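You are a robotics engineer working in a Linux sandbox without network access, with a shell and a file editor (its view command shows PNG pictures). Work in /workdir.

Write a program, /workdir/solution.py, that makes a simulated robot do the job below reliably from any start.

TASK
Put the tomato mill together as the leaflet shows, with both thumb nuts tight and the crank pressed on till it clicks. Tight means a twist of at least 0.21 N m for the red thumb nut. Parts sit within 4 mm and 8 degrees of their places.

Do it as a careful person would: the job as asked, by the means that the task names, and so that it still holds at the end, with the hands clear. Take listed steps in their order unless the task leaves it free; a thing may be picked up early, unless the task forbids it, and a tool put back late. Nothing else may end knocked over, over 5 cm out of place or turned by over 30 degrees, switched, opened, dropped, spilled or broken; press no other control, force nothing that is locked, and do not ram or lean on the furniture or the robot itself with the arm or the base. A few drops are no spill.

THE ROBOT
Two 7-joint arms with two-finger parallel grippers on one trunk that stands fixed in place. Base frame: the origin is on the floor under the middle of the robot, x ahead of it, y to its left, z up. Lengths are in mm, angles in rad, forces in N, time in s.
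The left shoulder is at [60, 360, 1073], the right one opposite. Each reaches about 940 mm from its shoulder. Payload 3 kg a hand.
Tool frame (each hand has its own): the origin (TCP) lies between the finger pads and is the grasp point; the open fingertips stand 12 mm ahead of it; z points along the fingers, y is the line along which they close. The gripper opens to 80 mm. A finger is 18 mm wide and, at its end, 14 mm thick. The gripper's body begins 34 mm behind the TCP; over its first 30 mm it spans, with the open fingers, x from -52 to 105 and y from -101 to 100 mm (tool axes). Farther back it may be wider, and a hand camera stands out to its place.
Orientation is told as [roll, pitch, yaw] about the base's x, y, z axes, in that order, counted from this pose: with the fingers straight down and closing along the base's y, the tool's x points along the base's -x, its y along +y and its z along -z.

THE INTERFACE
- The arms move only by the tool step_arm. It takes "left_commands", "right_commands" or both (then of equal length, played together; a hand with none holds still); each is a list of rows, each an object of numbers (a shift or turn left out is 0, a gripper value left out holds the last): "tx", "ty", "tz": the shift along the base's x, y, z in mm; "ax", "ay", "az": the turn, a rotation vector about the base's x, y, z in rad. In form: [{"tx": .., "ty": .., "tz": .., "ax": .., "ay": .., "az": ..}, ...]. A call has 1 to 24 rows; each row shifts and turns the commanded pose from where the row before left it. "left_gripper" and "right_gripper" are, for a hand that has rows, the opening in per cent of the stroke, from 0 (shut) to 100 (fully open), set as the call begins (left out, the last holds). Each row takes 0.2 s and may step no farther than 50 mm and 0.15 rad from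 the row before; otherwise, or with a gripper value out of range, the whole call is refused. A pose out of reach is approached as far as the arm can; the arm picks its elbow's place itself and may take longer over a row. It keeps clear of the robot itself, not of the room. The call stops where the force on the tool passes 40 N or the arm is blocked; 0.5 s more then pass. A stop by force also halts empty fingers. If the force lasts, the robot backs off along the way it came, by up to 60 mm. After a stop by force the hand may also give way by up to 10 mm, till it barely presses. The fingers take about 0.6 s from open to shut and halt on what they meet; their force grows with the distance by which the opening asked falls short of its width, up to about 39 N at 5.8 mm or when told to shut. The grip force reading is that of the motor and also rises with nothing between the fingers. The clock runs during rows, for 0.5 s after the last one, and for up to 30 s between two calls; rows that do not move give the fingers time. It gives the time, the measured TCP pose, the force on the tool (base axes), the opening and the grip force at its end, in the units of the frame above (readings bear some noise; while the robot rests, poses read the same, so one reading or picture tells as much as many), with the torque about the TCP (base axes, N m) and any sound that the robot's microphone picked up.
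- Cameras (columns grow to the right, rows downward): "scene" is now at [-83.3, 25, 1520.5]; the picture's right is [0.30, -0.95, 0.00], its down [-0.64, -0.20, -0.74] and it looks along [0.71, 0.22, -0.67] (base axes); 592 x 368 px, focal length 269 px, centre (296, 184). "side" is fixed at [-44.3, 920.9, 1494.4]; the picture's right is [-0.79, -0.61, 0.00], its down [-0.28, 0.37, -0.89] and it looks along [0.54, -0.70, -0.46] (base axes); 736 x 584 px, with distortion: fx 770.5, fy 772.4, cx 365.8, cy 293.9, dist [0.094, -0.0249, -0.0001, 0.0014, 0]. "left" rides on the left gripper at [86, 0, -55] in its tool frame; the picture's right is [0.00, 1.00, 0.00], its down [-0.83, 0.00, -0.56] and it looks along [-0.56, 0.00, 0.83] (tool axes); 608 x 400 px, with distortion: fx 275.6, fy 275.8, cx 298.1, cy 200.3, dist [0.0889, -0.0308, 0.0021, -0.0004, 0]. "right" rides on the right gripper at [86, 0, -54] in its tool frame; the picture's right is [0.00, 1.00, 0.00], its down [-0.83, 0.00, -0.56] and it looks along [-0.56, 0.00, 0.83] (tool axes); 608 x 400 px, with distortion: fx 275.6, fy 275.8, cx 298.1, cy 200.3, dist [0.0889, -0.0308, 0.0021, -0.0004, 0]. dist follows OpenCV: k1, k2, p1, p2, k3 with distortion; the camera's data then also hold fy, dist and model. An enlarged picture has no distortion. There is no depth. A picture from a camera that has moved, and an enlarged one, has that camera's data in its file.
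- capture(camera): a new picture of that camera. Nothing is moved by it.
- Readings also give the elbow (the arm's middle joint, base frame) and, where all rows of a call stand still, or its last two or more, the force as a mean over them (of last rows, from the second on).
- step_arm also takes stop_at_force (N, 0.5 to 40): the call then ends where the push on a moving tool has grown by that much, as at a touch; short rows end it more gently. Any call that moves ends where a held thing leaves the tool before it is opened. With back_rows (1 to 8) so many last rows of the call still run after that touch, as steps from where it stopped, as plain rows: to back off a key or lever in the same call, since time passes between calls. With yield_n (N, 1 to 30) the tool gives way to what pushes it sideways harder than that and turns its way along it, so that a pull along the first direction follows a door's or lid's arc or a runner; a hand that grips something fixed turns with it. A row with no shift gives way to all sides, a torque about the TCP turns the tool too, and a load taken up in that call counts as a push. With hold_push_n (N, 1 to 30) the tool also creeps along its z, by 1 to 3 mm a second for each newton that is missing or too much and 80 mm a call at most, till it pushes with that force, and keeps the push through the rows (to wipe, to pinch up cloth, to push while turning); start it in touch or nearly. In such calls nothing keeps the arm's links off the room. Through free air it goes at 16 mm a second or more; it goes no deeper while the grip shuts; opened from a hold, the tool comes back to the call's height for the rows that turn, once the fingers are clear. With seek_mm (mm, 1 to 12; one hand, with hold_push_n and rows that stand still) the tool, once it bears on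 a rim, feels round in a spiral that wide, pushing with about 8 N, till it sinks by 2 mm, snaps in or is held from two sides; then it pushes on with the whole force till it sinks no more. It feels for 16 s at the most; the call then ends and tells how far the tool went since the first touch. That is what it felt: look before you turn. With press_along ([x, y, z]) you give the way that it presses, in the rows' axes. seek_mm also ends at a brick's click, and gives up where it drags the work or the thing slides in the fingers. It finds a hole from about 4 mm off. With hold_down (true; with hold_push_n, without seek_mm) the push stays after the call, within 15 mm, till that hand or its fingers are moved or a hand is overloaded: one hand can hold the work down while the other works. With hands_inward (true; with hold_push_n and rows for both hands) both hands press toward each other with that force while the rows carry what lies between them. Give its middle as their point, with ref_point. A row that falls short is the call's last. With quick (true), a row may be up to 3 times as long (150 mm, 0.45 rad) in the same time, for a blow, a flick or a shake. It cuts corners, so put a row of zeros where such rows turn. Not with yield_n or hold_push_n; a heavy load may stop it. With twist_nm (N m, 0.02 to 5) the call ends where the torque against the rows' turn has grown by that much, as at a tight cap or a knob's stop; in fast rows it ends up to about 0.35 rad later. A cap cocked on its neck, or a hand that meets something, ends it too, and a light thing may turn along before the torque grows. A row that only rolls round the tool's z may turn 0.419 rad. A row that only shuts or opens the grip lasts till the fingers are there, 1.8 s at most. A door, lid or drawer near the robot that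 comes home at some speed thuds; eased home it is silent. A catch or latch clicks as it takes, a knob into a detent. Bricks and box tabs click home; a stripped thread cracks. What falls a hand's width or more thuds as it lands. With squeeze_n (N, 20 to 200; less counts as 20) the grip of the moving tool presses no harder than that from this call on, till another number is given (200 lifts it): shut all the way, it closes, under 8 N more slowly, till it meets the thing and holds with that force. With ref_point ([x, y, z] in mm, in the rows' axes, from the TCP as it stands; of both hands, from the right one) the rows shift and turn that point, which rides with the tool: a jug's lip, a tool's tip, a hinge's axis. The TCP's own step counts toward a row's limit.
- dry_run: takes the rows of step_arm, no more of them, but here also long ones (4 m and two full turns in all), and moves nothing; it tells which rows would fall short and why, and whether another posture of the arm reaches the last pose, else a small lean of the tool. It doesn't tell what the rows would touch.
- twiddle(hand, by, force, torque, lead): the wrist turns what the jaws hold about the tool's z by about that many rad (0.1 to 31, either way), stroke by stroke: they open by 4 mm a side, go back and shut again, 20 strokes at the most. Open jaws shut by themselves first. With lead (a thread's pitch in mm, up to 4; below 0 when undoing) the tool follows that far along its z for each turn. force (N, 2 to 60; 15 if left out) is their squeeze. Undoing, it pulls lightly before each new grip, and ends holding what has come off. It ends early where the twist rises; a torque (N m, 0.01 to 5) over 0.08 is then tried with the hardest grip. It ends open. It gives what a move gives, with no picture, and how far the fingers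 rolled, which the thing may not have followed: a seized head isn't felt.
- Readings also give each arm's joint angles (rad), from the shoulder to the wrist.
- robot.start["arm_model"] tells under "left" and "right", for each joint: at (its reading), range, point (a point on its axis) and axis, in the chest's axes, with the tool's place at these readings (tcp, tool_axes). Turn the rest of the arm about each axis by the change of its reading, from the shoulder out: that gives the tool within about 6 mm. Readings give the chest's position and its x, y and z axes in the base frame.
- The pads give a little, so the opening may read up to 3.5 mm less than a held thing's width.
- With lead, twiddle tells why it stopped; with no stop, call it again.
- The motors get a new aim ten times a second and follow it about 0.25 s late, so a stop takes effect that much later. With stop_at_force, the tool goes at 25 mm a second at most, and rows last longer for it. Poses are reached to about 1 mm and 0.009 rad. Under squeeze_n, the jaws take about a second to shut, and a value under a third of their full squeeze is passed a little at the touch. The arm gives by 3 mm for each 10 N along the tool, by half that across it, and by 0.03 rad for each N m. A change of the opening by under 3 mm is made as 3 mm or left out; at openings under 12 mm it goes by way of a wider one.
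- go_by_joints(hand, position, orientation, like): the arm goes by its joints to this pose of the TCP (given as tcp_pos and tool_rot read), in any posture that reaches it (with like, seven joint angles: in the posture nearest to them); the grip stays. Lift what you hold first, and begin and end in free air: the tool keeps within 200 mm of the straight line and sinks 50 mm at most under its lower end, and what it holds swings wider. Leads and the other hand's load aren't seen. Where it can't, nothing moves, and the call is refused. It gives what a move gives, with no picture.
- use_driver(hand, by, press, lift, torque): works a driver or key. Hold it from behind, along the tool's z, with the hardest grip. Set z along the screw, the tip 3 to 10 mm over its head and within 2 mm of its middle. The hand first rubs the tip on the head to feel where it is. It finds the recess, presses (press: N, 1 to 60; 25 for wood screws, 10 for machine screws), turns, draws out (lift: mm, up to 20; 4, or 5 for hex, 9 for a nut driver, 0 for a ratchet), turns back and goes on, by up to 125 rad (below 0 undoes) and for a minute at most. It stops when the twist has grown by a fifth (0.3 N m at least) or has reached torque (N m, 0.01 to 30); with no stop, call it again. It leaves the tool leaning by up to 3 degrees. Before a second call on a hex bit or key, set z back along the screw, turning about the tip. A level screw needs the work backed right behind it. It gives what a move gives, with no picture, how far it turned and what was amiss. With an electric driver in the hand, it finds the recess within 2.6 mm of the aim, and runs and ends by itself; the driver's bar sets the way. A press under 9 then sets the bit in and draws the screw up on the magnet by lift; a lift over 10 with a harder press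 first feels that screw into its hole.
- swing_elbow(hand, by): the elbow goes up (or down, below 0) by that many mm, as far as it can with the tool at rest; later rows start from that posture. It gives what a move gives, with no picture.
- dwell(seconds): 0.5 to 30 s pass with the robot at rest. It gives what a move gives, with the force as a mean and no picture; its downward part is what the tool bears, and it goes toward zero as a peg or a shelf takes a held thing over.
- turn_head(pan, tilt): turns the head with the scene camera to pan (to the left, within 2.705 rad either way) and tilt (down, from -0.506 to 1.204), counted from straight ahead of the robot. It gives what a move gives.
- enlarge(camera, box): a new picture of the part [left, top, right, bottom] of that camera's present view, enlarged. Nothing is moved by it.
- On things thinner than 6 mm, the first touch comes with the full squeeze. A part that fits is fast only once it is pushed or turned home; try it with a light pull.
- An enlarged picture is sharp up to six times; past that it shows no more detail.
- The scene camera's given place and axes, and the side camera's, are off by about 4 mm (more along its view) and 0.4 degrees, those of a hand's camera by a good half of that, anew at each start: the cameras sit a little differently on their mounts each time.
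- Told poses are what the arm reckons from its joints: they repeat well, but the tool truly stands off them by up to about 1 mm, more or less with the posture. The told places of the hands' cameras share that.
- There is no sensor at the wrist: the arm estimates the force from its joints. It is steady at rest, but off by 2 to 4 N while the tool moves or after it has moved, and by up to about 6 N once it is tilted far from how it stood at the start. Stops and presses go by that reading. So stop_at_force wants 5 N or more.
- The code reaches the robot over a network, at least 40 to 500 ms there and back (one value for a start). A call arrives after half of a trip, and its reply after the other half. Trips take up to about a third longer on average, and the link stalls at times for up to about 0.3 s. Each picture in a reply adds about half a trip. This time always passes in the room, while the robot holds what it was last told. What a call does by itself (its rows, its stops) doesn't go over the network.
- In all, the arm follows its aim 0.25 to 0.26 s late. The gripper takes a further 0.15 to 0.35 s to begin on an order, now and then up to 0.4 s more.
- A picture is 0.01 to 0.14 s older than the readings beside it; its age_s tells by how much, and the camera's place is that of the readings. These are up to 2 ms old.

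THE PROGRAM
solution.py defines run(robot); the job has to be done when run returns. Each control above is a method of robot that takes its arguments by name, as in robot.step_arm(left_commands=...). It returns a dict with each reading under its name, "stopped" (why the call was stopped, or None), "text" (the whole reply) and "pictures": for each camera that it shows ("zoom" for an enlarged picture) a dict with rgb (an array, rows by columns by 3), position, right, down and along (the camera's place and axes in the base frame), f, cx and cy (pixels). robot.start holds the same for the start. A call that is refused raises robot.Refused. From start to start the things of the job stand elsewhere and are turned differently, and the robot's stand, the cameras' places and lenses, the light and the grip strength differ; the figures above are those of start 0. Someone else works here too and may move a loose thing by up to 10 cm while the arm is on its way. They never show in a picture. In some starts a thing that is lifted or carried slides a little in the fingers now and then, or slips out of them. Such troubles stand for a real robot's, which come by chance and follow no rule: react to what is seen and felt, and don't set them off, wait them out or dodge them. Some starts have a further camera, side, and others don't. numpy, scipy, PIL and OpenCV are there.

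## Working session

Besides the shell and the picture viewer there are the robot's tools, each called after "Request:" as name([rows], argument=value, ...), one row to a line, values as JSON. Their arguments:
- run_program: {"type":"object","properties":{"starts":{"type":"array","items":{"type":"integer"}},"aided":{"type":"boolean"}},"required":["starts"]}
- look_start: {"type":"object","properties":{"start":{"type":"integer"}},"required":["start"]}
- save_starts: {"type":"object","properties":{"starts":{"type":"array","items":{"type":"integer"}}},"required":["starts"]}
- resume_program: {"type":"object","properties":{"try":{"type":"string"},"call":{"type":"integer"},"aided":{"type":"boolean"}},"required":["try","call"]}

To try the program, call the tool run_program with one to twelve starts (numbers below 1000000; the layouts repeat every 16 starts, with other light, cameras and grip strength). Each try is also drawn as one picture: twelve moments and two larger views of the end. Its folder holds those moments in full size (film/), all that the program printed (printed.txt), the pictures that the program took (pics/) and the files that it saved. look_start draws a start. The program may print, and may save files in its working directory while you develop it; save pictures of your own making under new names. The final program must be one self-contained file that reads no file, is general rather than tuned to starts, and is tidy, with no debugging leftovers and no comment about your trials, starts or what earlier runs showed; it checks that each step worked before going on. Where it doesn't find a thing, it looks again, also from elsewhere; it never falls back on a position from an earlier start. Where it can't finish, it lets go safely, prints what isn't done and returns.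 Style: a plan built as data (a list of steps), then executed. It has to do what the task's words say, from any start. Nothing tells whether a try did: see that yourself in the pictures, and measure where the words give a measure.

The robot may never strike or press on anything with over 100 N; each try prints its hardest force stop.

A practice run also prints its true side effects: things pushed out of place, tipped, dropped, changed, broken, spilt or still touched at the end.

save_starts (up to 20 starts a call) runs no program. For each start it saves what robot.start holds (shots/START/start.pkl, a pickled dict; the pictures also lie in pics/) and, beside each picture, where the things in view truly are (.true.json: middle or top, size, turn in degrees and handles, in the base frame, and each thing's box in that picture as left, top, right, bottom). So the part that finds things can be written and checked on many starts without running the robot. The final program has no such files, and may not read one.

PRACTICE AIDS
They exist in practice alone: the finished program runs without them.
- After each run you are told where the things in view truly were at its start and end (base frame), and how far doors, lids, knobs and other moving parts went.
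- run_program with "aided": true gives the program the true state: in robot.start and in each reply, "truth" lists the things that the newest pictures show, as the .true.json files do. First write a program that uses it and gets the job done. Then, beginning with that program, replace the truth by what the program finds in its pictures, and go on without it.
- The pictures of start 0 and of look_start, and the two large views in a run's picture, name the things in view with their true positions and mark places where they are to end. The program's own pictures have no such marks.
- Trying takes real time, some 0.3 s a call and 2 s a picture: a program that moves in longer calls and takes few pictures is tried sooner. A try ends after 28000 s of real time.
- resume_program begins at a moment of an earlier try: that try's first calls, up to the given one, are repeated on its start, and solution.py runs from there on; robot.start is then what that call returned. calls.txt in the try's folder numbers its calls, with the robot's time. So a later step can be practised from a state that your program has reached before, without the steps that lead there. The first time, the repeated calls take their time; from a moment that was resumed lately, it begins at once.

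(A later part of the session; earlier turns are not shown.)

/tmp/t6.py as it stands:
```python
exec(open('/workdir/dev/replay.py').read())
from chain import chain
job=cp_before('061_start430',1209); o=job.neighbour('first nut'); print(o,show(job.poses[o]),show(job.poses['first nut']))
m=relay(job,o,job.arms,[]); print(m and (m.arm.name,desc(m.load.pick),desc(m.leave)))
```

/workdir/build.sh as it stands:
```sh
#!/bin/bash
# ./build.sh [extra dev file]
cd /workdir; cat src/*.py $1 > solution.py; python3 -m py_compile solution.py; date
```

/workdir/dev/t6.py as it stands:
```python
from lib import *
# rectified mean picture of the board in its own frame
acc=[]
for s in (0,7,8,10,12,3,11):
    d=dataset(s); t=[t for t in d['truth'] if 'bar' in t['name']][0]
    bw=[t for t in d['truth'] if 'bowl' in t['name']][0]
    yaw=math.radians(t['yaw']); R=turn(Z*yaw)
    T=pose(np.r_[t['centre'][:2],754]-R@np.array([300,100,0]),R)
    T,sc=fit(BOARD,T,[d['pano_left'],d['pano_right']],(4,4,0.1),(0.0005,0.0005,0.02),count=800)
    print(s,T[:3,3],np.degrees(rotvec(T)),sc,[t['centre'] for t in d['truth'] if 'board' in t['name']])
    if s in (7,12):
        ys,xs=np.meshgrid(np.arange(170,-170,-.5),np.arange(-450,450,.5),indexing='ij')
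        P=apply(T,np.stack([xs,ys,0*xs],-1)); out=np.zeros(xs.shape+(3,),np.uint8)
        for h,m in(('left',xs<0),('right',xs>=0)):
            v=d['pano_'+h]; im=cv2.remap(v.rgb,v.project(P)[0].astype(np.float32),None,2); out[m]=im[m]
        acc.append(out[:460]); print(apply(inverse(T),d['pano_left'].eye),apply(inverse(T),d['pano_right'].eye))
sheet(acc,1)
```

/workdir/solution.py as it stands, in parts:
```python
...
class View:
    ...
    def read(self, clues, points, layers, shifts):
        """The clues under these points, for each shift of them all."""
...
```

```bash
cd /workdir; sed -i '/from chain/d' /tmp/t6.py; timeout 300 python3 /tmp/t6.py; cat dev/regress.py | head -40; cat dev/cases.py | head -30
```

```text
crank [ 628.9 -316.6  764.1] tilt 82.6 yaw 25.8 [ 662.1 -313.1  769.1] tilt 90.0 yaw -162.2
('right', '[ 633. -325.  771.] lean 8 yaw 26', '[ 569. -379.  772.] lean 8 yaw -60')
import sys; sys.path.insert(0,'/workdir/dev')
from chain import *
import re
runs=sorted(glob.glob('/workdir/runs/033_*')+glob.glob('/workdir/runs/035_*')+glob.glob('/workdir/runs/040_*')+glob.glob('/workdir/runs/030_start23'))[int(sys.argv[1])::2]
for r in runs:
    log=open(r+'/log.txt').read()
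    for st in PLAN:
        cps=sorted((int(f.split('/')[-1].split('_')[1]),f) for f in glob.glob(r+'/cp_*_'+st.name.replace(' ','_')+'.pkl'))
        if not cps: continue
        job=restore(cps[0][1])
        if st.name not in job.poses: continue
        old=re.findall(r'MOVE '+st.name+r' (\w+ c[\d.]+ ask \d+) .*?-> (FIT|relay)',log)
        old=old[:[b for a,b in old].index('FIT')+1] if any(b=='FIT' for a,b in old) else old
        out=chain(job,st.name)
        if len(out)>len(old) or len(out)>1 or 'FIT' not in out[-1]: print(r[-12:],st.name,old,'\n     '+'\n     '.join(out))
"""make: fixed set of dropped poses near the mill; run: plan each, print failures"""
import sys; sys.path.insert(0,'/workdir/dev')
from chain import *
WAYS={'spring':[turn(Y*math.pi/2)]*2+[np.eye(3)],'bush':[turn(Y*math.radians(a)) for a in (0,90,180)],'nut':[turn(Y*math.radians(a)) for a in (0,90,180)],'bar':[np.eye(3)],'disc':[np.eye(3)],
 'crank':[turn(Y*d)@turn(X*r) for r,d in ((0,0),(-1.43,0),(1.43,0),(0,0),(-1.43,0),(1.43,0),(-1.75,.2),(1.75,.2))],'rotor':[turn(Y*math.radians(a)) for a in (20,40,70,125)]}
def make(n):
    rng=np.random.default_rng(5); out=[]
    runs=sorted(glob.glob('/workdir/runs/033_*')+glob.glob('/workdir/runs/035_*')+glob.glob('/workdir/runs/030_*')+glob.glob('/workdir/runs/040_*'))
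    while len(out)<n:
        r=runs[rng.integers(len(runs))]; st=PLAN[min(7,rng.integers(10))]; kind=kind_of(st.name)
        cps=sorted((int(f.split('/')[-1].split('_')[1]),f) for f in glob.glob(r+'/cp_*_'+st.name.replace(' ','_')+'.pkl'))
        if not cps: continue
        job=restore(cps[0][1])
        if st.name not in job.poses: continue
        m=MESHES[kind]; p0=job.poses[st.name][:3,3]; b=job.poses['bowl'][:3,3]
        p=b+turn(Z*rng.normal()*0.35)@unit(flat(p0-b))*rng.uniform(105,220)
        R=turn(Z*rng.uniform(0,6.28))@WAYS[kind][rng.integers(len(WAYS[kind]))]
        T=pose(p-R@m.middle,R); loc=apply(inverse(job.poses['board']),apply(T,m.verts))
        on=(np.abs(loc[:,0])<440)&(np.abs(loc[:,1])<160)
        if on.any() and not on.all() or loc[:,1].min()<-195: continue
        T=shifted(T,Z*(-loc[:,2].min()-14*(not on.any())))
        if cdist(apply(T,m.cloud)[::5],job.space(st.name).things).min()<3: continue
        out.append((cps[0][1],st.name,T))
    pickle.dump(out,open('/workdir/data/cases.pkl','wb'))
def case(k):
    cp,name,T=pickle.load(open('/workdir/data/cases.pkl','rb'))[k]; job=restore(cp); job.poses[name]=T; return job,name
if __name__=='__main__':
    if sys.argv[1]=='make': make(int(sys.argv[2]))
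    else:
        for k in eval(sys.argv[1]):
```

```bash
cd /workdir; cat dev/x_log.py dev/x_stress.py > /tmp/y.py; ./build.sh /tmp/y.py; python3 -m pyflakes solution.py 2>/dev/null | head; df -h /workdir | tail -1
```

```text
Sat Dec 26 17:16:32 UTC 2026
/dev/vda        252G   14G   68G  17% /
```

Request:
run_program(starts=[426,428,430,431,436,437,444,445])

```text
start 426: the program ran to its end; ended at 2911 s after 1804 calls; force stops 0; side effects: mill disc was dropped, not set down; mill rotor was dropped, not set down; mill bar was dropped, not set down; mill crank was dropped, not set down; picture: runs/062_start426/film.png
truly, at the start (base frame, mm): tomato mill bowl middle [533.0, -29.0, 829.0], turned -88.0 degrees; sieve disc middle [383.0, 347.0, 763.0], turned -74.0 degrees; mill rotor middle [699.0, 269.0, 794.0], turned -125.0 degrees; short spring middle [637.0, 369.0, 771.0], turned 59.0 degrees; cross bar middle [636.0, -326.0, 764.0], turned -88.0 degrees; bearing bush middle [635.0, 133.0, 761.0], turned -177.0 degrees; red thumb nut middle [507.0, -204.0, 762.0], turned -117.0 degrees; red thumb nut middle [554.0, -405.0, 762.0], turned -101.0 degrees; mill crank middle [475.0, -324.0, 767.0], turned 43.0 degrees
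truly, at the end (base frame, mm): tomato mill bowl middle [449.0, 40.0, 829.0], turned -105.0 degrees; sieve disc middle [478.0, 33.0, 825.0], turned -150.0 degrees; mill rotor middle [477.0, 31.0, 872.0], turned -108.0 degrees; short spring middle [477.0, 31.0, 872.0], turned 34.0 degrees; cross bar middle [478.0, 32.0, 891.0], turned -105.0 degrees; bearing bush middle [477.0, 31.0, 897.0], turned 98.0 degrees; red thumb nut middle [505.0, 139.0, 908.0], turned -107.0 degrees; red thumb nut middle [449.0, -74.0, 908.0], turned -114.0 degrees; mill crank middle [467.0, -2.0, 927.0], turned -105.0 degrees
disc: the disc has slipped out
rotor: the rotor has slipped out
spring: the spring has slipped out
bar: the bar has slipped out
bar: the bar has slipped out
second nut: the second nut has slipped out
second nut: the second nut has slipped out
crank: the crank has slipped out
crank: the crank has slipped out
crank: the crank has slipped out
The mill is put together.
end cpu 324 MB 261

start 428: the program ran to its end; ended at 1604 s after 1135 calls; force stops 0; side effects: none; picture: runs/062_start428/film.png
truly, at the start (base frame, mm): tomato mill bowl middle [501.0, 30.0, 829.0], turned -90.0 degrees; sieve disc middle [394.0, 410.0, 763.0], turned 13.0 degrees; mill rotor middle [394.0, 275.0, 800.0], turned -108.0 degrees; short spring middle [528.0, 432.0, 771.0], turned 42.0 degrees; cross bar middle [595.0, -270.0, 764.0], turned -90.0 degrees; bearing bush middle [587.0, 199.0, 761.0], turned -36.0 degrees; red thumb nut middle [324.0, -82.0, 752.0], turned -22.0 degrees; red thumb nut middle [504.0, -334.0, 762.0], turned 8.0 degrees; mill crank middle [367.0, -275.0, 767.0], turned -177.0 degrees; leaflet middle [859.0, -230.0, 873.0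], turned -101.0 degrees; grey prep board middle [495.0, 30.0, 754.0], turned -90.0 degrees
truly, at the end (base frame, mm): tomato mill bowl middle [501.0, 30.0, 829.0], turned -90.0 degrees; sieve disc middle [530.0, 31.0, 825.0], turned 92.0 degrees; mill rotor middle [530.0, 30.0, 871.0], turned -90.0 degrees; short spring middle [531.0, 30.0, 871.0], turned 77.0 degrees; cross bar middle [530.0, 31.0, 891.0], turned -90.0 degrees; bearing bush middle [530.0, 30.0, 896.0], turned -3.0 degrees; red thumb nut middle [530.0, -80.0, 908.0], turned 48.0 degrees; red thumb nut middle [530.0, 140.0, 908.0], turned -130.0 degrees; mill crank middle [531.0, -3.0, 928.0], turned -90.0 degrees
disc: the disc has slipped out
spring: the spring has slipped out
bar: the bar has slipped out
first nut: the first nut has slipped out
first nut: the first nut has slipped out
The mill is put together.
end cpu 183 MB 259

start 430: the program ran to its end; ended at 2401 s after 1556 calls; force stops 0; side effects: none; picture: runs/062_start430/film.png
truly, at the start (base frame, mm): tomato mill bowl middle [637.0, -74.0, 829.0], turned -89.0 degrees; sieve disc middle [547.0, 149.0, 763.0], turned 3.0 degrees; mill rotor middle [682.0, 314.0, 801.0], turned -44.0 degrees; short spring middle [641.0, 83.0, 771.0], turned -139.0 degrees; cross bar middle [738.0, -372.0, 764.0], turned -89.0 degrees; bearing bush middle [506.0, 333.0, 761.0], turned 65.0 degrees; red thumb nut middle [483.0, -249.0, 762.0], turned 105.0 degrees; red thumb nut middle [663.0, -406.0, 762.0], turned 137.0 degrees; mill crank middle [667.0, -322.0, 767.0], turned 26.0 degrees
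truly, at the end (base frame, mm): tomato mill bowl middle [637.0, -74.0, 829.0], turned -89.0 degrees; sieve disc middle [667.0, -73.0, 825.0], turned -59.0 degrees; mill rotor middle [668.0, -75.0, 871.0], turned -90.0 degrees; short spring middle [667.0, -75.0, 871.0], turned -106.0 degrees; cross bar middle [667.0, -73.0, 891.0], turned 91.0 degrees; bearing bush middle [668.0, -74.0, 897.0], turned 68.0 degrees; red thumb nut middle [665.0, 36.0, 908.0], turned -121.0 degrees; red thumb nut middle [668.0, -184.0, 908.0], turned 113.0 degrees; mill crank middle [668.0, -107.0, 928.0], turned -89.0 degrees
disc: the disc has slipped out
bar: the bar has slipped out
bar: the bar has slipped out
bush: the bush has slipped out
first nut: the first nut is not where it was
first nut: the first nut has slipped out
second nut: the second nut has slipped out
crank: the crank has slipped out
The mill is put together.
end cpu 272 MB 251

start 431: the program ran to its end; ended at 2666 s after 1968 calls; force stops 0; side effects: mill bar was dropped, not set down; mill rotor was dropped, not set down; mill disc was dropped, not set down; picture: runs/062_start431/film.png
truly, at the start (base frame, mm): tomato mill bowl middle [580.0, 10.0, 829.0], turned 92.0 degrees; sieve disc middle [526.0, 323.0, 763.0], turned -96.0 degrees; mill rotor middle [743.0, 393.0, 800.0], turned 49.0 degrees; short spring middle [489.0, 433.0, 771.0], turned 30.0 degrees; cross bar middle [695.0, -270.0, 764.0], turned -90.0 degrees; bearing bush middle [390.0, 287.0, 747.0], turned -134.0 degrees; red thumb nut middle [575.0, -362.0, 762.0], turned -72.0 degrees; red thumb nut middle [577.0, -250.0, 762.0], turned -19.0 degrees; mill crank middle [505.0, -191.0, 767.0], turned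 41.0 degrees; grey prep board middle [595.0, 30.0, 754.0], turned -90.0 degrees
truly, at the end (base frame, mm): tomato mill bowl middle [559.0, 3.0, 829.0], turned 106.0 degrees; sieve disc middle [531.0, -6.0, 825.0], turned 52.0 degrees; mill rotor middle [531.0, -4.0, 872.0], turned 106.0 degrees; short spring middle [531.0, -3.0, 871.0], turned -128.0 degrees; cross bar middle [531.0, -5.0, 891.0], turned -74.0 degrees; bearing bush middle [531.0, -4.0, 897.0], turned 126.0 degrees; red thumb nut middle [501.0, 100.0, 908.0], turned 38.0 degrees; red thumb nut middle [562.0, -111.0, 908.0], turned -171.0 degrees; mill crank middle [522.0, 29.0, 927.0], turned 106.0 degrees
disc: the disc has slipped out
disc: the disc has slipped out
disc: the disc has slipped out
rotor: the rotor has slipped out
spring: the spring has slipped out
bar: the bar has slipped out
bar: the bar has slipped out
bar: the bar has slipped out
bush: the bush has slipped out
bush: the fingers did not get the bush
first nut: the first nut has slipped out
second nut: the second nut has slipped out
second nut: the second nut has slipped out
The mill is put together.
end cpu 289 MB 261

start 436: the program ran to its end; ended at 2394 s after 1611 calls; force stops 0; side effects: mill crank was dropped, not set down; mill disc was dropped, not set down; picture: runs/062_start436/film.png
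truly, at the start (base frame, mm): tomato mill bowl middle [701.0, 30.0, 829.0], turned -90.0 degrees; sieve disc middle [545.0, 299.0, 763.0], turned -160.0 degrees; mill rotor middle [815.0, 247.0, 800.0], turned 5.0 degrees; short spring middle [789.0, 422.0, 771.0], turned -143.0 degrees; cross bar middle [795.0, -270.0, 764.0], turned -90.0 degrees; bearing bush middle [822.0, 362.0, 761.0], turned 48.0 degrees; red thumb nut middle [578.0, -188.0, 762.0], turned 80.0 degrees; red thumb nut middle [518.0, -152.0, 755.0], turned -90.0 degrees; mill crank middle [573.0, -290.0, 767.0], turned -114.0 degrees; grey prep board middle [695.0, 30.0, 754.0], turned -90.0 degrees
truly, at the end (base frame, mm): tomato mill bowl middle [701.0, 30.0, 829.0], turned -90.0 degrees; sieve disc middle [731.0, 30.0, 825.0], turned 142.0 degrees; mill rotor middle [731.0, 28.0, 872.0], turned -91.0 degrees; short spring middle [731.0, 29.0, 872.0], turned 149.0 degrees; cross bar middle [730.0, 29.0, 891.0], turned -90.0 degrees; bearing bush middle [731.0, 28.0, 897.0], turned 22.0 degrees; red thumb nut middle [730.0, 140.0, 908.0], turned 31.0 degrees; red thumb nut middle [730.0, -80.0, 908.0], turned -28.0 degrees; mill crank middle [732.0, -6.0, 927.0], turned -89.0 degrees
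disc: the disc has slipped out
disc: the disc has slipped out
spring: the spring has slipped out
bar: the bar has slipped out
bar: the bar has slipped out
bush: the bush has slipped out
bush: the bush has slipped out
first nut: the first nut has slipped out
crank: the crank has slipped out
The mill is put together.
end cpu 257 MB 261

start 437: the program ran to its end; ended at 2104 s after 1459 calls; force stops 0; side effects: none; picture: runs/062_start437/film.png
truly, at the start (base frame, mm): tomato mill bowl middle [584.0, -52.0, 824.0], turned 177.0 degrees; sieve disc middle [595.0, 254.0, 763.0], turned -90.0 degrees; mill rotor middle [672.0, 412.0, 800.0], turned 160.0 degrees; short spring middle [539.0, 376.0, 771.0], turned -14.0 degrees; cross bar middle [771.0, -295.0, 764.0], turned -90.0 degrees; bearing bush middle [783.0, 405.0, 761.0], turned 120.0 degrees; red thumb nut middle [529.0, -321.0, 762.0], turned -12.0 degrees; red thumb nut middle [604.0, -281.0, 762.0], turned -151.0 degrees; mill crank middle [613.0, -353.0, 767.0], turned 37.0 degrees; grey prep board middle [670.0, 5.0, 754.0], turned -90.0 degrees
truly, at the end (base frame, mm): tomato mill bowl middle [584.0, -53.0, 824.0], turned 177.0 degrees; sieve disc middle [584.0, -82.0, 821.0], turned -142.0 degrees; mill rotor middle [578.0, -80.0, 867.0], turned 178.0 degrees; short spring middle [578.0, -79.0, 867.0], turned -155.0 degrees; cross bar middle [578.0, -78.0, 887.0], turned -3.0 degrees; bearing bush middle [576.0, -79.0, 892.0], turned -160.0 degrees; red thumb nut middle [686.0, -83.0, 912.0], turned -153.0 degrees; red thumb nut middle [467.0, -72.0, 895.0], turned -108.0 degrees; mill crank middle [540.0, -76.0, 920.0], turned 177.0 degrees
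rotor: the rotor has slipped out
rotor: the rotor has slipped out
spring: the spring has slipped out
spring: the spring has slipped out
bar: the bar has slipped out
bar: the bar has slipped out
first nut: the first nut has slipped out
The mill is put together.
end cpu 257 MB 260

start 444: the program ran to its end; ended at 2076 s after 1549 calls; force stops 0; side effects: mill disc was dropped, not set down; mill bar was dropped, not set down; mill rotor was dropped, not set down; mill crank was dropped, not set down; picture: runs/062_start444/film.png
truly, at the start (base frame, mm): tomato mill bowl middle [501.0, 30.0, 829.0], turned -90.0 degrees; sieve disc middle [394.0, 410.0, 763.0], turned 13.0 degrees; mill rotor middle [395.0, 275.0, 800.0], turned -108.0 degrees; short spring middle [528.0, 432.0, 771.0], turned 42.0 degrees; cross bar middle [595.0, -270.0, 764.0], turned -90.0 degrees; bearing bush middle [587.0, 199.0, 761.0], turned -36.0 degrees; red thumb nut middle [324.0, -82.0, 752.0], turned -22.0 degrees; red thumb nut middle [504.0, -334.0, 762.0], turned 8.0 degrees; mill crank middle [366.0, -275.0, 767.0], turned -177.0 degrees; grey prep board middle [495.0, 30.0, 754.0], turned -90.0 degrees
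truly, at the end (base frame, mm): tomato mill bowl middle [501.0, 30.0, 829.0], turned -90.0 degrees; sieve disc middle [530.0, 31.0, 825.0], turned -71.0 degrees; mill rotor middle [530.0, 28.0, 872.0], turned -86.0 degrees; short spring middle [529.0, 27.0, 872.0], turned -71.0 degrees; cross bar middle [530.0, 29.0, 891.0], turned -90.0 degrees; bearing bush middle [530.0, 28.0, 897.0], turned -23.0 degrees; red thumb nut middle [530.0, -80.0, 908.0], turned 110.0 degrees; red thumb nut middle [530.0, 140.0, 908.0], turned -79.0 degrees; mill crank middle [532.0, -7.0, 927.0], turned -86.0 degrees
disc: the disc has slipped out
disc: the disc has slipped out
rotor: the rotor has slipped out
rotor: the rotor has slipped out
bar: the bar has slipped out
first nut: the first nut has slipped out
first nut: the first nut has slipped out
crank: the crank has slipped out
crank: the crank has slipped out
crank: the crank has slipped out
The mill is put together.
end cpu 273 MB 255

start 445: the program ran to its end; ended at 1682 s after 1200 calls; force stops 0; side effects: none; picture: runs/062_start445/film.png
truly, at the start (base frame, mm): tomato mill bowl middle [551.0, -20.0, 829.0], turned -90.0 degrees; sieve disc middle [399.0, 282.0, 763.0], turned 63.0 degrees; mill rotor middle [710.0, 337.0, 797.0], turned -162.0 degrees; short spring middle [584.0, 390.0, 771.0], turned -141.0 degrees; cross bar middle [645.0, -320.0, 764.0], turned -90.0 degrees; bearing bush middle [344.0, 165.0, 747.0], turned -177.0 degrees; red thumb nut middle [573.0, -210.0, 762.0], turned 135.0 degrees; red thumb nut middle [387.0, -199.0, 762.0], turned -171.0 degrees; mill crank middle [466.0, -370.0, 767.0], turned -54.0 degrees; grey prep board middle [545.0, -20.0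, 754.0], turned -90.0 degrees
truly, at the end (base frame, mm): tomato mill bowl middle [551.0, -19.0, 829.0], turned -90.0 degrees; sieve disc middle [580.0, -18.0, 825.0], turned 140.0 degrees; mill rotor middle [579.0, -21.0, 872.0], turned -90.0 degrees; short spring middle [578.0, -22.0, 872.0], turned -69.0 degrees; cross bar middle [580.0, -21.0, 891.0], turned -90.0 degrees; bearing bush middle [579.0, -22.0, 897.0], turned -67.0 degrees; red thumb nut middle [580.0, 90.0, 908.0], turned 177.0 degrees; red thumb nut middle [580.0, -130.0, 908.0], turned 97.0 degrees; mill crank middle [578.0, -56.0, 927.0], turned -91.0 degrees
disc: the disc is not where it was
disc: the disc has slipped out
rotor: the rotor has slipped out
bush: the bush has slipped out
second nut: the second nut has slipped out
The mill is put together.
end cpu 167 MB 254
```

```bash
cd /workdir; ./build.sh; cp solution.py /tmp/final_v5.py; python3 -c "import ast,sys; ast.parse(open('solution.py').read())"; wc -l solution.py; awk 'length>120' solution.py; grep -n -i -E "print\(|open\(|pickle|truth|trial|debug" solution.py; python3 - <<'E'
import ast,re
s=open('/workdir/solution.py').read(); t=ast.parse(s)
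names=[n.name for n in ast.walk(t) if isinstance(n,(ast.FunctionDef,ast.ClassDef))]+[x.id for n in t.body if isinstance(n,ast.Assign) for tg in n.targets for x in ast.walk(tg) if isinstance(x,ast.Name)]
print([n for n in names if len(re.findall(r'\b'+n+r'\b',s))<2])
E
```

```text
1859 solution.py
1804:                    print(f'{step.name}: {setback}')
1854:        print(setback)
1859:    print('Not fitted: ' + ', '.join(step.name for step in undone) if undone else 'The mill is put together.')
['run']
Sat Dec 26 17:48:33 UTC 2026
```

Request:
run_program(starts=[364,365,366,367,368,369,370,371])

```text
start 364: the program ran to its end; ended at 1458 s after 756 calls; force stops 0; side effects: none; picture: runs/063_start364/film.png
truly, at the start (base frame, mm): tomato mill bowl middle [501.0, 30.0, 829.0], turned -90.0 degrees; sieve disc middle [394.0, 410.0, 763.0], turned 13.0 degrees; mill rotor middle [394.0, 275.0, 800.0], turned -108.0 degrees; short spring middle [528.0, 432.0, 771.0], turned 42.0 degrees; cross bar middle [595.0, -270.0, 764.0], turned -90.0 degrees; bearing bush middle [587.0, 199.0, 761.0], turned -36.0 degrees; red thumb nut middle [324.0, -82.0, 752.0], turned -22.0 degrees; red thumb nut middle [504.0, -334.0, 762.0], turned 8.0 degrees; mill crank middle [367.0, -275.0, 767.0], turned -177.0 degrees; grey prep board middle [495.0, 30.0, 754.0], turned -90.0 degrees; leaflet middle [859.0, -230.0, 873.0], turned -101.0 degrees
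truly, at the end (base frame, mm): tomato mill bowl middle [501.0, 31.0, 829.0], turned -90.0 degrees; sieve disc middle [530.0, 31.0, 825.0], turned 53.0 degrees; mill rotor middle [529.0, 29.0, 872.0], turned -92.0 degrees; short spring middle [529.0, 29.0, 872.0], turned -63.0 degrees; cross bar middle [530.0, 31.0, 891.0], turned -90.0 degrees; bearing bush middle [529.0, 29.0, 897.0], turned 23.0 degrees; red thumb nut middle [530.0, -79.0, 902.0], turned -166.0 degrees; red thumb nut middle [530.0, 141.0, 902.0], turned -91.0 degrees; mill crank middle [529.0, -5.0, 927.0], turned -90.0 degrees
The mill is put together.

start 365: the program ran to its end; ended at 1926 s after 1013 calls; force stops 0; side effects: none; picture: runs/063_start365/film.png
truly, at the start (base frame, mm): tomato mill bowl middle [551.0, -20.0, 829.0], turned -90.0 degrees; sieve disc middle [399.0, 282.0, 763.0], turned 63.0 degrees; mill rotor middle [710.0, 337.0, 797.0], turned -162.0 degrees; short spring middle [584.0, 390.0, 771.0], turned -141.0 degrees; cross bar middle [645.0, -320.0, 764.0], turned -90.0 degrees; bearing bush middle [344.0, 165.0, 747.0], turned -177.0 degrees; red thumb nut middle [573.0, -210.0, 762.0], turned 135.0 degrees; red thumb nut middle [387.0, -199.0, 762.0], turned -171.0 degrees; mill crank middle [466.0, -370.0, 767.0], turned -54.0 degrees
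truly, at the end (base frame, mm): tomato mill bowl middle [553.0, -22.0, 829.0], turned -92.0 degrees; sieve disc middle [582.0, -23.0, 825.0], turned 169.0 degrees; mill rotor middle [581.0, -25.0, 871.0], turned -93.0 degrees; short spring middle [581.0, -23.0, 872.0], turned 12.0 degrees; cross bar middle [582.0, -24.0, 891.0], turned -92.0 degrees; bearing bush middle [581.0, -25.0, 896.0], turned -26.0 degrees; red thumb nut middle [578.0, -133.0, 902.0], turned 96.0 degrees; red thumb nut middle [585.0, 86.0, 902.0], turned 72.0 degrees; mill crank middle [578.0, -58.0, 927.0], turned -94.0 degrees
rotor: the rotor has slipped out
bush: the bush does not go down
The mill is put together.

start 366: the program ran to its end; ended at 1629 s after 849 calls; force stops 0; side effects: none; picture: runs/063_start366/film.png
truly, at the start (base frame, mm): tomato mill bowl middle [637.0, -74.0, 829.0], turned -89.0 degrees; sieve disc middle [547.0, 149.0, 763.0], turned 3.0 degrees; mill rotor middle [682.0, 314.0, 801.0], turned -44.0 degrees; short spring middle [641.0, 83.0, 771.0], turned -139.0 degrees; cross bar middle [738.0, -372.0, 764.0], turned -89.0 degrees; bearing bush middle [506.0, 333.0, 761.0], turned 65.0 degrees; red thumb nut middle [483.0, -249.0, 762.0], turned 105.0 degrees; red thumb nut middle [663.0, -406.0, 762.0], turned 137.0 degrees; mill crank middle [667.0, -322.0, 767.0], turned 26.0 degrees; grey prep board middle [631.0, -74.0, 754.0], turned -89.0 degrees
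truly, at the end (base frame, mm): tomato mill bowl middle [635.0, -76.0, 829.0], turned -90.0 degrees; sieve disc middle [665.0, -75.0, 825.0], turned -25.0 degrees; mill rotor middle [665.0, -77.0, 871.0], turned -90.0 degrees; short spring middle [664.0, -77.0, 871.0], turned -67.0 degrees; cross bar middle [664.0, -75.0, 891.0], turned -90.0 degrees; bearing bush middle [665.0, -76.0, 897.0], turned 118.0 degrees; red thumb nut middle [665.0, -186.0, 902.0], turned -135.0 degrees; red thumb nut middle [663.0, 34.0, 902.0], turned 30.0 degrees; mill crank middle [665.0, -110.0, 928.0], turned -89.0 degrees
bush: the bush is not where it was
The mill is put together.

start 367: the program ran to its end; ended at 2085 s after 963 calls; force stops 0; side effects: none; picture: runs/063_start367/film.png
truly, at the start (base frame, mm): tomato mill bowl middle [580.0, 10.0, 829.0], turned 92.0 degrees; sieve disc middle [526.0, 323.0, 763.0], turned -96.0 degrees; mill rotor middle [743.0, 393.0, 800.0], turned 49.0 degrees; short spring middle [489.0, 433.0, 771.0], turned 30.0 degrees; cross bar middle [695.0, -270.0, 764.0], turned -90.0 degrees; bearing bush middle [390.0, 287.0, 747.0], turned -134.0 degrees; red thumb nut middle [575.0, -362.0, 762.0], turned -72.0 degrees; red thumb nut middle [577.0, -250.0, 762.0], turned -19.0 degrees; mill crank middle [505.0, -191.0, 767.0], turned 41.0 degrees; grey prep board middle [595.0, 30.0, 754.0], turned -90.0 degrees
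truly, at the end (base frame, mm): tomato mill bowl middle [578.0, 8.0, 829.0], turned 91.0 degrees; sieve disc middle [550.0, 8.0, 825.0], turned -83.0 degrees; mill rotor middle [550.0, 8.0, 872.0], turned 90.0 degrees; short spring middle [550.0, 8.0, 872.0], turned -49.0 degrees; cross bar middle [550.0, 7.0, 891.0], turned -88.0 degrees; bearing bush middle [551.0, 6.0, 896.0], turned -155.0 degrees; red thumb nut middle [547.0, 117.0, 902.0], turned -99.0 degrees; red thumb nut middle [552.0, -103.0, 902.0], turned 31.0 degrees; mill crank middle [560.0, -26.0, 927.0], turned -74.0 degrees
bush: the bush does not go down
The mill is put together.

start 368: the program ran to its end; ended at 1740 s after 872 calls; force stops 0; side effects: none; picture: runs/063_start368/film.png
truly, at the start (base frame, mm): tomato mill bowl middle [692.0, -2.0, 829.0], turned -90.0 degrees; sieve disc middle [608.0, 222.0, 763.0], turned 97.0 degrees; mill rotor middle [853.0, 273.0, 796.0], turned 167.0 degrees; short spring middle [843.0, 354.0, 771.0], turned -109.0 degrees; cross bar middle [788.0, -301.0, 764.0], turned -90.0 degrees; bearing bush middle [675.0, 396.0, 761.0], turned -55.0 degrees; red thumb nut middle [667.0, -287.0, 762.0], turned -138.0 degrees; red thumb nut middle [683.0, -175.0, 762.0], turned -3.0 degrees; mill crank middle [599.0, -264.0, 767.0], turned 93.0 degrees; grey prep board middle [686.0, -2.0, 754.0], turned -90.0 degrees
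truly, at the end (base frame, mm): tomato mill bowl middle [690.0, -3.0, 829.0], turned -91.0 degrees; sieve disc middle [719.0, -2.0, 825.0], turned 126.0 degrees; mill rotor middle [720.0, -4.0, 872.0], turned -180.0 degrees; short spring middle [722.0, -4.0, 872.0], turned 59.0 degrees; cross bar middle [720.0, -3.0, 891.0], turned -91.0 degrees; bearing bush middle [721.0, -4.0, 897.0], turned -68.0 degrees; red thumb nut middle [720.0, 107.0, 902.0], turned 160.0 degrees; red thumb nut middle [718.0, -113.0, 902.0], turned -34.0 degrees; mill crank middle [746.0, -29.0, 927.0], turned -45.0 degrees
disc: the disc has slipped out
The mill is put together.

start 369: the program ran to its end; ended at 1577 s after 827 calls; force stops 0; side effects: none; picture: runs/063_start369/film.png
truly, at the start (base frame, mm): tomato mill bowl middle [651.0, -20.0, 829.0], turned -90.0 degrees; sieve disc middle [634.0, 233.0, 763.0], turned 113.0 degrees; mill rotor middle [749.0, 393.0, 800.0], turned 99.0 degrees; short spring middle [777.0, 149.0, 771.0], turned 3.0 degrees; cross bar middle [745.0, -320.0, 764.0], turned -90.0 degrees; bearing bush middle [530.0, 366.0, 761.0], turned -70.0 degrees; red thumb nut middle [575.0, -188.0, 762.0], turned -3.0 degrees; red thumb nut middle [697.0, -324.0, 762.0], turned -105.0 degrees; mill crank middle [502.0, -325.0, 767.0], turned -102.0 degrees; grey prep board middle [645.0, -20.0, 754.0], turned -90.0 degrees
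truly, at the end (base frame, mm): tomato mill bowl middle [649.0, -18.0, 829.0], turned -91.0 degrees; sieve disc middle [679.0, -18.0, 825.0], turned 80.0 degrees; mill rotor middle [679.0, -19.0, 871.0], turned -95.0 degrees; short spring middle [679.0, -19.0, 871.0], turned 89.0 degrees; cross bar middle [678.0, -18.0, 891.0], turned -91.0 degrees; bearing bush middle [679.0, -19.0, 896.0], turned 4.0 degrees; red thumb nut middle [676.0, -128.0, 902.0], turned 67.0 degrees; red thumb nut middle [680.0, 92.0, 902.0], turned 57.0 degrees; mill crank middle [677.0, -52.0, 928.0], turned -94.0 degrees
crank: the crank is not where it was
The mill is put together.

start 370: the program ran to its end; ended at 1653 s after 847 calls; force stops 0; side effects: none; picture: runs/063_start370/film.png
truly, at the start (base frame, mm): tomato mill bowl middle [601.0, -20.0, 829.0], turned -90.0 degrees; sieve disc middle [475.0, 354.0, 763.0], turned -58.0 degrees; mill rotor middle [770.0, 260.0, 790.0], turned 2.0 degrees; short spring middle [642.0, 131.0, 771.0], turned 5.0 degrees; cross bar middle [695.0, -320.0, 764.0], turned -90.0 degrees; bearing bush middle [722.0, 350.0, 761.0], turned 75.0 degrees; red thumb nut middle [547.0, -296.0, 762.0], turned -177.0 degrees; red thumb nut middle [564.0, -358.0, 762.0], turned -158.0 degrees; mill crank middle [428.0, -265.0, 759.0], turned -165.0 degrees; grey prep board middle [595.0, -20.0, 754.0], turned -90.0 degrees
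truly, at the end (base frame, mm): tomato mill bowl middle [599.0, -19.0, 829.0], turned -92.0 degrees; sieve disc middle [628.0, -19.0, 825.0], turned 49.0 degrees; mill rotor middle [628.0, -21.0, 871.0], turned -86.0 degrees; short spring middle [627.0, -20.0, 871.0], turned 78.0 degrees; cross bar middle [627.0, -19.0, 891.0], turned -91.0 degrees; bearing bush middle [627.0, -21.0, 897.0], turned 66.0 degrees; red thumb nut middle [625.0, -129.0, 902.0], turned 53.0 degrees; red thumb nut middle [631.0, 91.0, 902.0], turned 27.0 degrees; mill crank middle [630.0, -54.0, 928.0], turned -85.0 degrees
bush: the bush is not where it was
The mill is put together.

start 371: the program ran to its end; ended at 1534 s after 756 calls; force stops 0; side effects: none; picture: runs/063_start371/film.png
truly, at the start (base frame, mm): tomato mill bowl middle [501.0, 30.0, 829.0], turned -90.0 degrees; sieve disc middle [392.0, 287.0, 763.0], turned -122.0 degrees; mill rotor middle [679.0, 307.0, 793.0], turned -160.0 degrees; short spring middle [399.0, 407.0, 771.0], turned 75.0 degrees; cross bar middle [595.0, -270.0, 764.0], turned -90.0 degrees; bearing bush middle [650.0, 392.0, 761.0], turned -4.0 degrees; red thumb nut middle [422.0, -316.0, 762.0], turned -127.0 degrees; red thumb nut middle [541.0, -182.0, 762.0], turned -54.0 degrees; mill crank middle [532.0, -351.0, 767.0], turned 109.0 degrees
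truly, at the end (base frame, mm): tomato mill bowl middle [501.0, 29.0, 829.0], turned -92.0 degrees; sieve disc middle [530.0, 28.0, 825.0], turned 73.0 degrees; mill rotor middle [530.0, 27.0, 871.0], turned -93.0 degrees; short spring middle [530.0, 28.0, 872.0], turned 179.0 degrees; cross bar middle [530.0, 27.0, 891.0], turned -92.0 degrees; bearing bush middle [530.0, 27.0, 896.0], turned -24.0 degrees; red thumb nut middle [526.0, -82.0, 902.0], turned 126.0 degrees; red thumb nut middle [534.0, 137.0, 902.0], turned -144.0 degrees; mill crank middle [529.0, -7.0, 927.0], turned -93.0 degrees
The mill is put together.
```

```bash
cd /workdir; cat runs/063_start367/printed.txt; awk '{print $1,$2,$4}' runs/063_start367/calls.txt | awk '{if($3==p){n++}else{if(n>14)print s,p,n; p=$3;n=1;s=$1" "$2}}'; echo;  awk '{print $1,$2,$4}' runs/063_start365/calls.txt | awk '{if($3==p){n++}else{if(n>14)print s,p,n; p=$3;n=1;s=$1" "$2}}'; grep -l "does not go down" runs/0[45]*/printed.txt; cat dev/pics_at.py
```

```text
bush: the bush does not go down
The mill is put together.
386 708.1 step_arm 15
574 1077.1 step_arm 39
742 1524.4 step_arm 27
834 1840.0 step_arm 27

602 955.2 step_arm 39
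782 1384.8 step_arm 25
808 1434.9 step_arm 19
889 1725.8 step_arm 22
runs/053_start348/printed.txt
runs/057_start402/printed.txt
runs/057_start404/printed.txt
runs/057_start407/printed.txt
import sys,glob
from PIL import Image, ImageDraw
d=sys.argv[1]; cols=int(sys.argv[2]); want=[int(a) for a in sys.argv[3:]]
calls=[int(l.split()[0]) for l in open(d+'/calls.txt') if 'enlarge' in l]
pics=sorted(glob.glob(d+'/pics/*_zoom.png'),key=lambda f:int(f.split('/')[-1].split('_')[0]))
print(len(calls),len(pics))
m=dict(zip(calls,pics))
ims=[Image.open(m[c]).convert('RGB').resize((456,300)) for c in want]
W=Image.new('RGB',(456*cols,300*((len(ims)+cols-1)//cols)))
for i,im in enumerate(ims):
    ImageDraw.Draw(im).text((3,3),str(want[i]),fill=(255,255,0)); W.paste(im,(456*(i%cols),300*(i//cols)))
W.save('/tmp/a.png')
```

View /workdir/runs/063_start367/film.png

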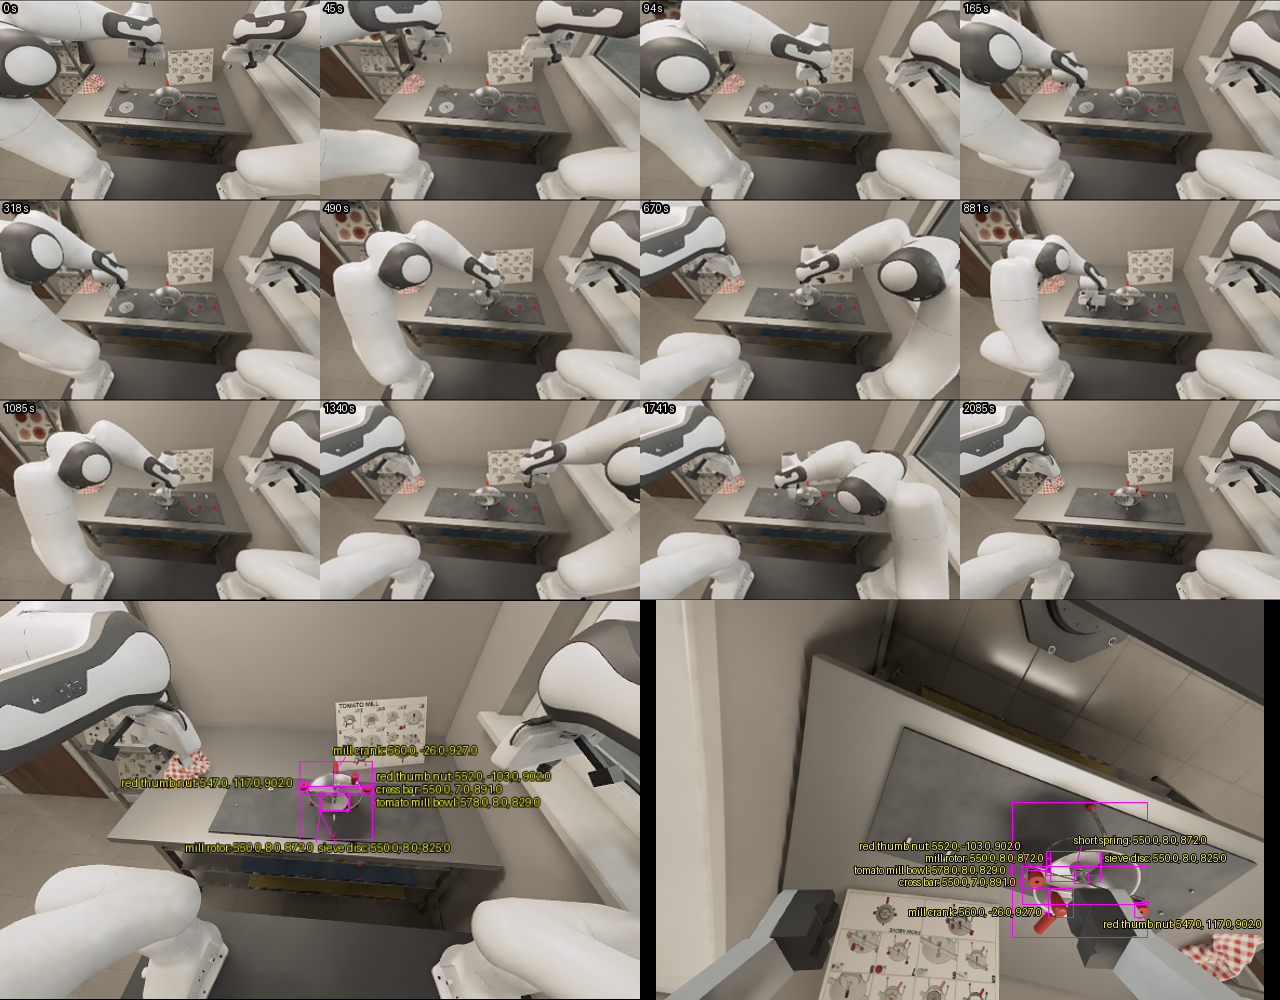

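```bash
cd /workdir; for s in 057_start402 057_start404 057_start407; do echo == $s; n=$(grep -n -m1 "bush does not go down" runs/$s/log.txt | cut -d: -f1); sed -n "$((n-28)),$((n))p" runs/$s/log.txt | grep -v " mark " | sed "s/{'stopped.*//" | cut -c1-150 | awk 'NR<=12 || /SETBACK/'; done; grep -n enlarge runs/063_start367/calls.txt | awk -F'[: ]+' '$2>545 && $2<680{printf "%s ",$2}'; echo;  grep -n enlarge runs/063_start365/calls.txt | awk -F'[: ]+' '$2>570 && $2<710{printf "%s ",$2}'
```

```text
== 057_start402
== 057_start404
== 057_start407
547 550 552 558 571 573 622 625 629 632 636 639 642 644 647 649 652 654 660 670 672 
573 575 578 580 586 599 601 650 653 657 660 664 667 670 672 675 677 680 682 688 701 703 sed: invalid option -- '2'
Usage: sed [OPTION]... {script-only-if-no-other-script} [input-file]...

  -n, --quiet, --silent
                 suppress automatic printing of pattern space
      --debug
                 annotate program execution
  -e script, --expression=script
                 add the script to the commands to be executed
  -f script-file, --file=script-file
                 add the contents of script-file to the commands to be executed
  --follow-symlinks
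                 follow symlinks when processing in place
  -i[SUFFIX], --in-place[=SUFFIX]
                 edit files in place (makes backup if SUFFIX supplied)
  -l N, --line-length=N
                 specify the desired line-wrap length for the 'l' command
  --posix
                 disable all GNU extensions.
  -E, -r, --regexp-extended
                 use extended regular expressions in the script
                 (for portability use POSIX -E).
  -s, --separate
                 consider files as separate rather than as a single,
                 continuous long stream.
      --sandbox
                 operate in sandbox mode (disable e/r/w commands).
  -u, --unbuffered
                 load minimal amounts of data from the input files and flush
                 the output buffers more often
  -z, --null-data
                 separate lines by NUL characters
      --help     display this help and exit
      --version  output version information and exit

If no -e, --expression, -f, or --file option is given, then the first
non-option argument is taken as the sed script to interpret.  All
remaining arguments are names of input files; if no input files are
specified, then the standard input is read.

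GNU sed home page: <https://www.gnu.org/software/sed/>.
General help using GNU software: <https://www.gnu.org/gethelp/>.
sed: invalid option -- '2'
Usage: sed [OPTION]... {script-only-if-no-other-script} [input-file]...

  -n, --quiet, --silent
                 suppress automatic printing of pattern space
      --debug
                 annotate program execution
  -e script, --expression=script
                 add the script to the commands to be executed
  -f script-file, --file=script-file
                 add the contents of script-file to the commands to be executed
  --follow-symlinks
                 follow symlinks when processing in place
  -i[SUFFIX], --in-place[=SUFFIX]
                 edit files in place (makes backup if SUFFIX supplied)
  -l N, --line-length=N
                 specify the desired line-wrap length for the 'l' command
  --posix
                 disable all GNU extensions.
  -E, -r, --regexp-extended
                 use extended regular expressions in the script
                 (for portability use POSIX -E).
  -s, --separate
                 consider files as separate rather than as a single,
                 continuous long stream.
      --sandbox
                 operate in sandbox mode (disable e/r/w commands).
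  -u, --unbuffered
                 load minimal amounts of data from the input files and flush
                 the output buffers more often
  -z, --null-data
                 separate lines by NUL characters
      --help     display this help and exit
      --version  output version information and exit

If no -e, --expression, -f, or --file option is given, then the first
non-option argument is taken as the sed script to interpret.  All
remaining arguments are names of input files; if no input files are
specified, then the standard input is read.

GNU sed home page: <https://www.gnu.org/software/sed/>.
General help using GNU software: <https://www.gnu.org/gethelp/>.
sed: invalid option -- '2'
Usage: sed [OPTION]... {script-only-if-no-other-script} [input-file]...

  -n, --quiet, --silent
                 suppress automatic printing of pattern space
      --debug
                 annotate program execution
  -e script, --expression=script
                 add the script to the commands to be executed
  -f script-file, --file=script-file
                 add the contents of script-file to the commands to be executed
  --follow-symlinks
                 follow symlinks when processing in place
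  -i[SUFFIX], --in-place[=SUFFIX]
                 edit files in place (makes backup if SUFFIX supplied)
  -l N, --line-length=N
                 specify the desired line-wrap length for the 'l' command
  --posix
                 disable all GNU extensions.
  -E, -r, --regexp-extended
                 use extended regular expressions in the script
                 (for portability use POSIX -E).
  -s, --separate
                 consider files as separate rather than as a single,
                 continuous long stream.
      --sandbox
                 operate in sandbox mode (disable e/r/w commands).
  -u, --unbuffered
                 load minimal amounts of data from the input files and flush
                 the output buffers more often
  -z, --null-data
                 separate lines by NUL characters
      --help     display this help and exit
      --version  output version information and exit

If no -e, --expression, -f, or --file option is given, then the first
non-option argument is taken as the sed script to interpret.  All
remaining arguments are names of input files; if no input files are
specified, then the standard input is read.

GNU sed home page: <https://www.gnu.org/software/sed/>.
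General help using GNU software: <https://www.gnu.org/gethelp/>.
```

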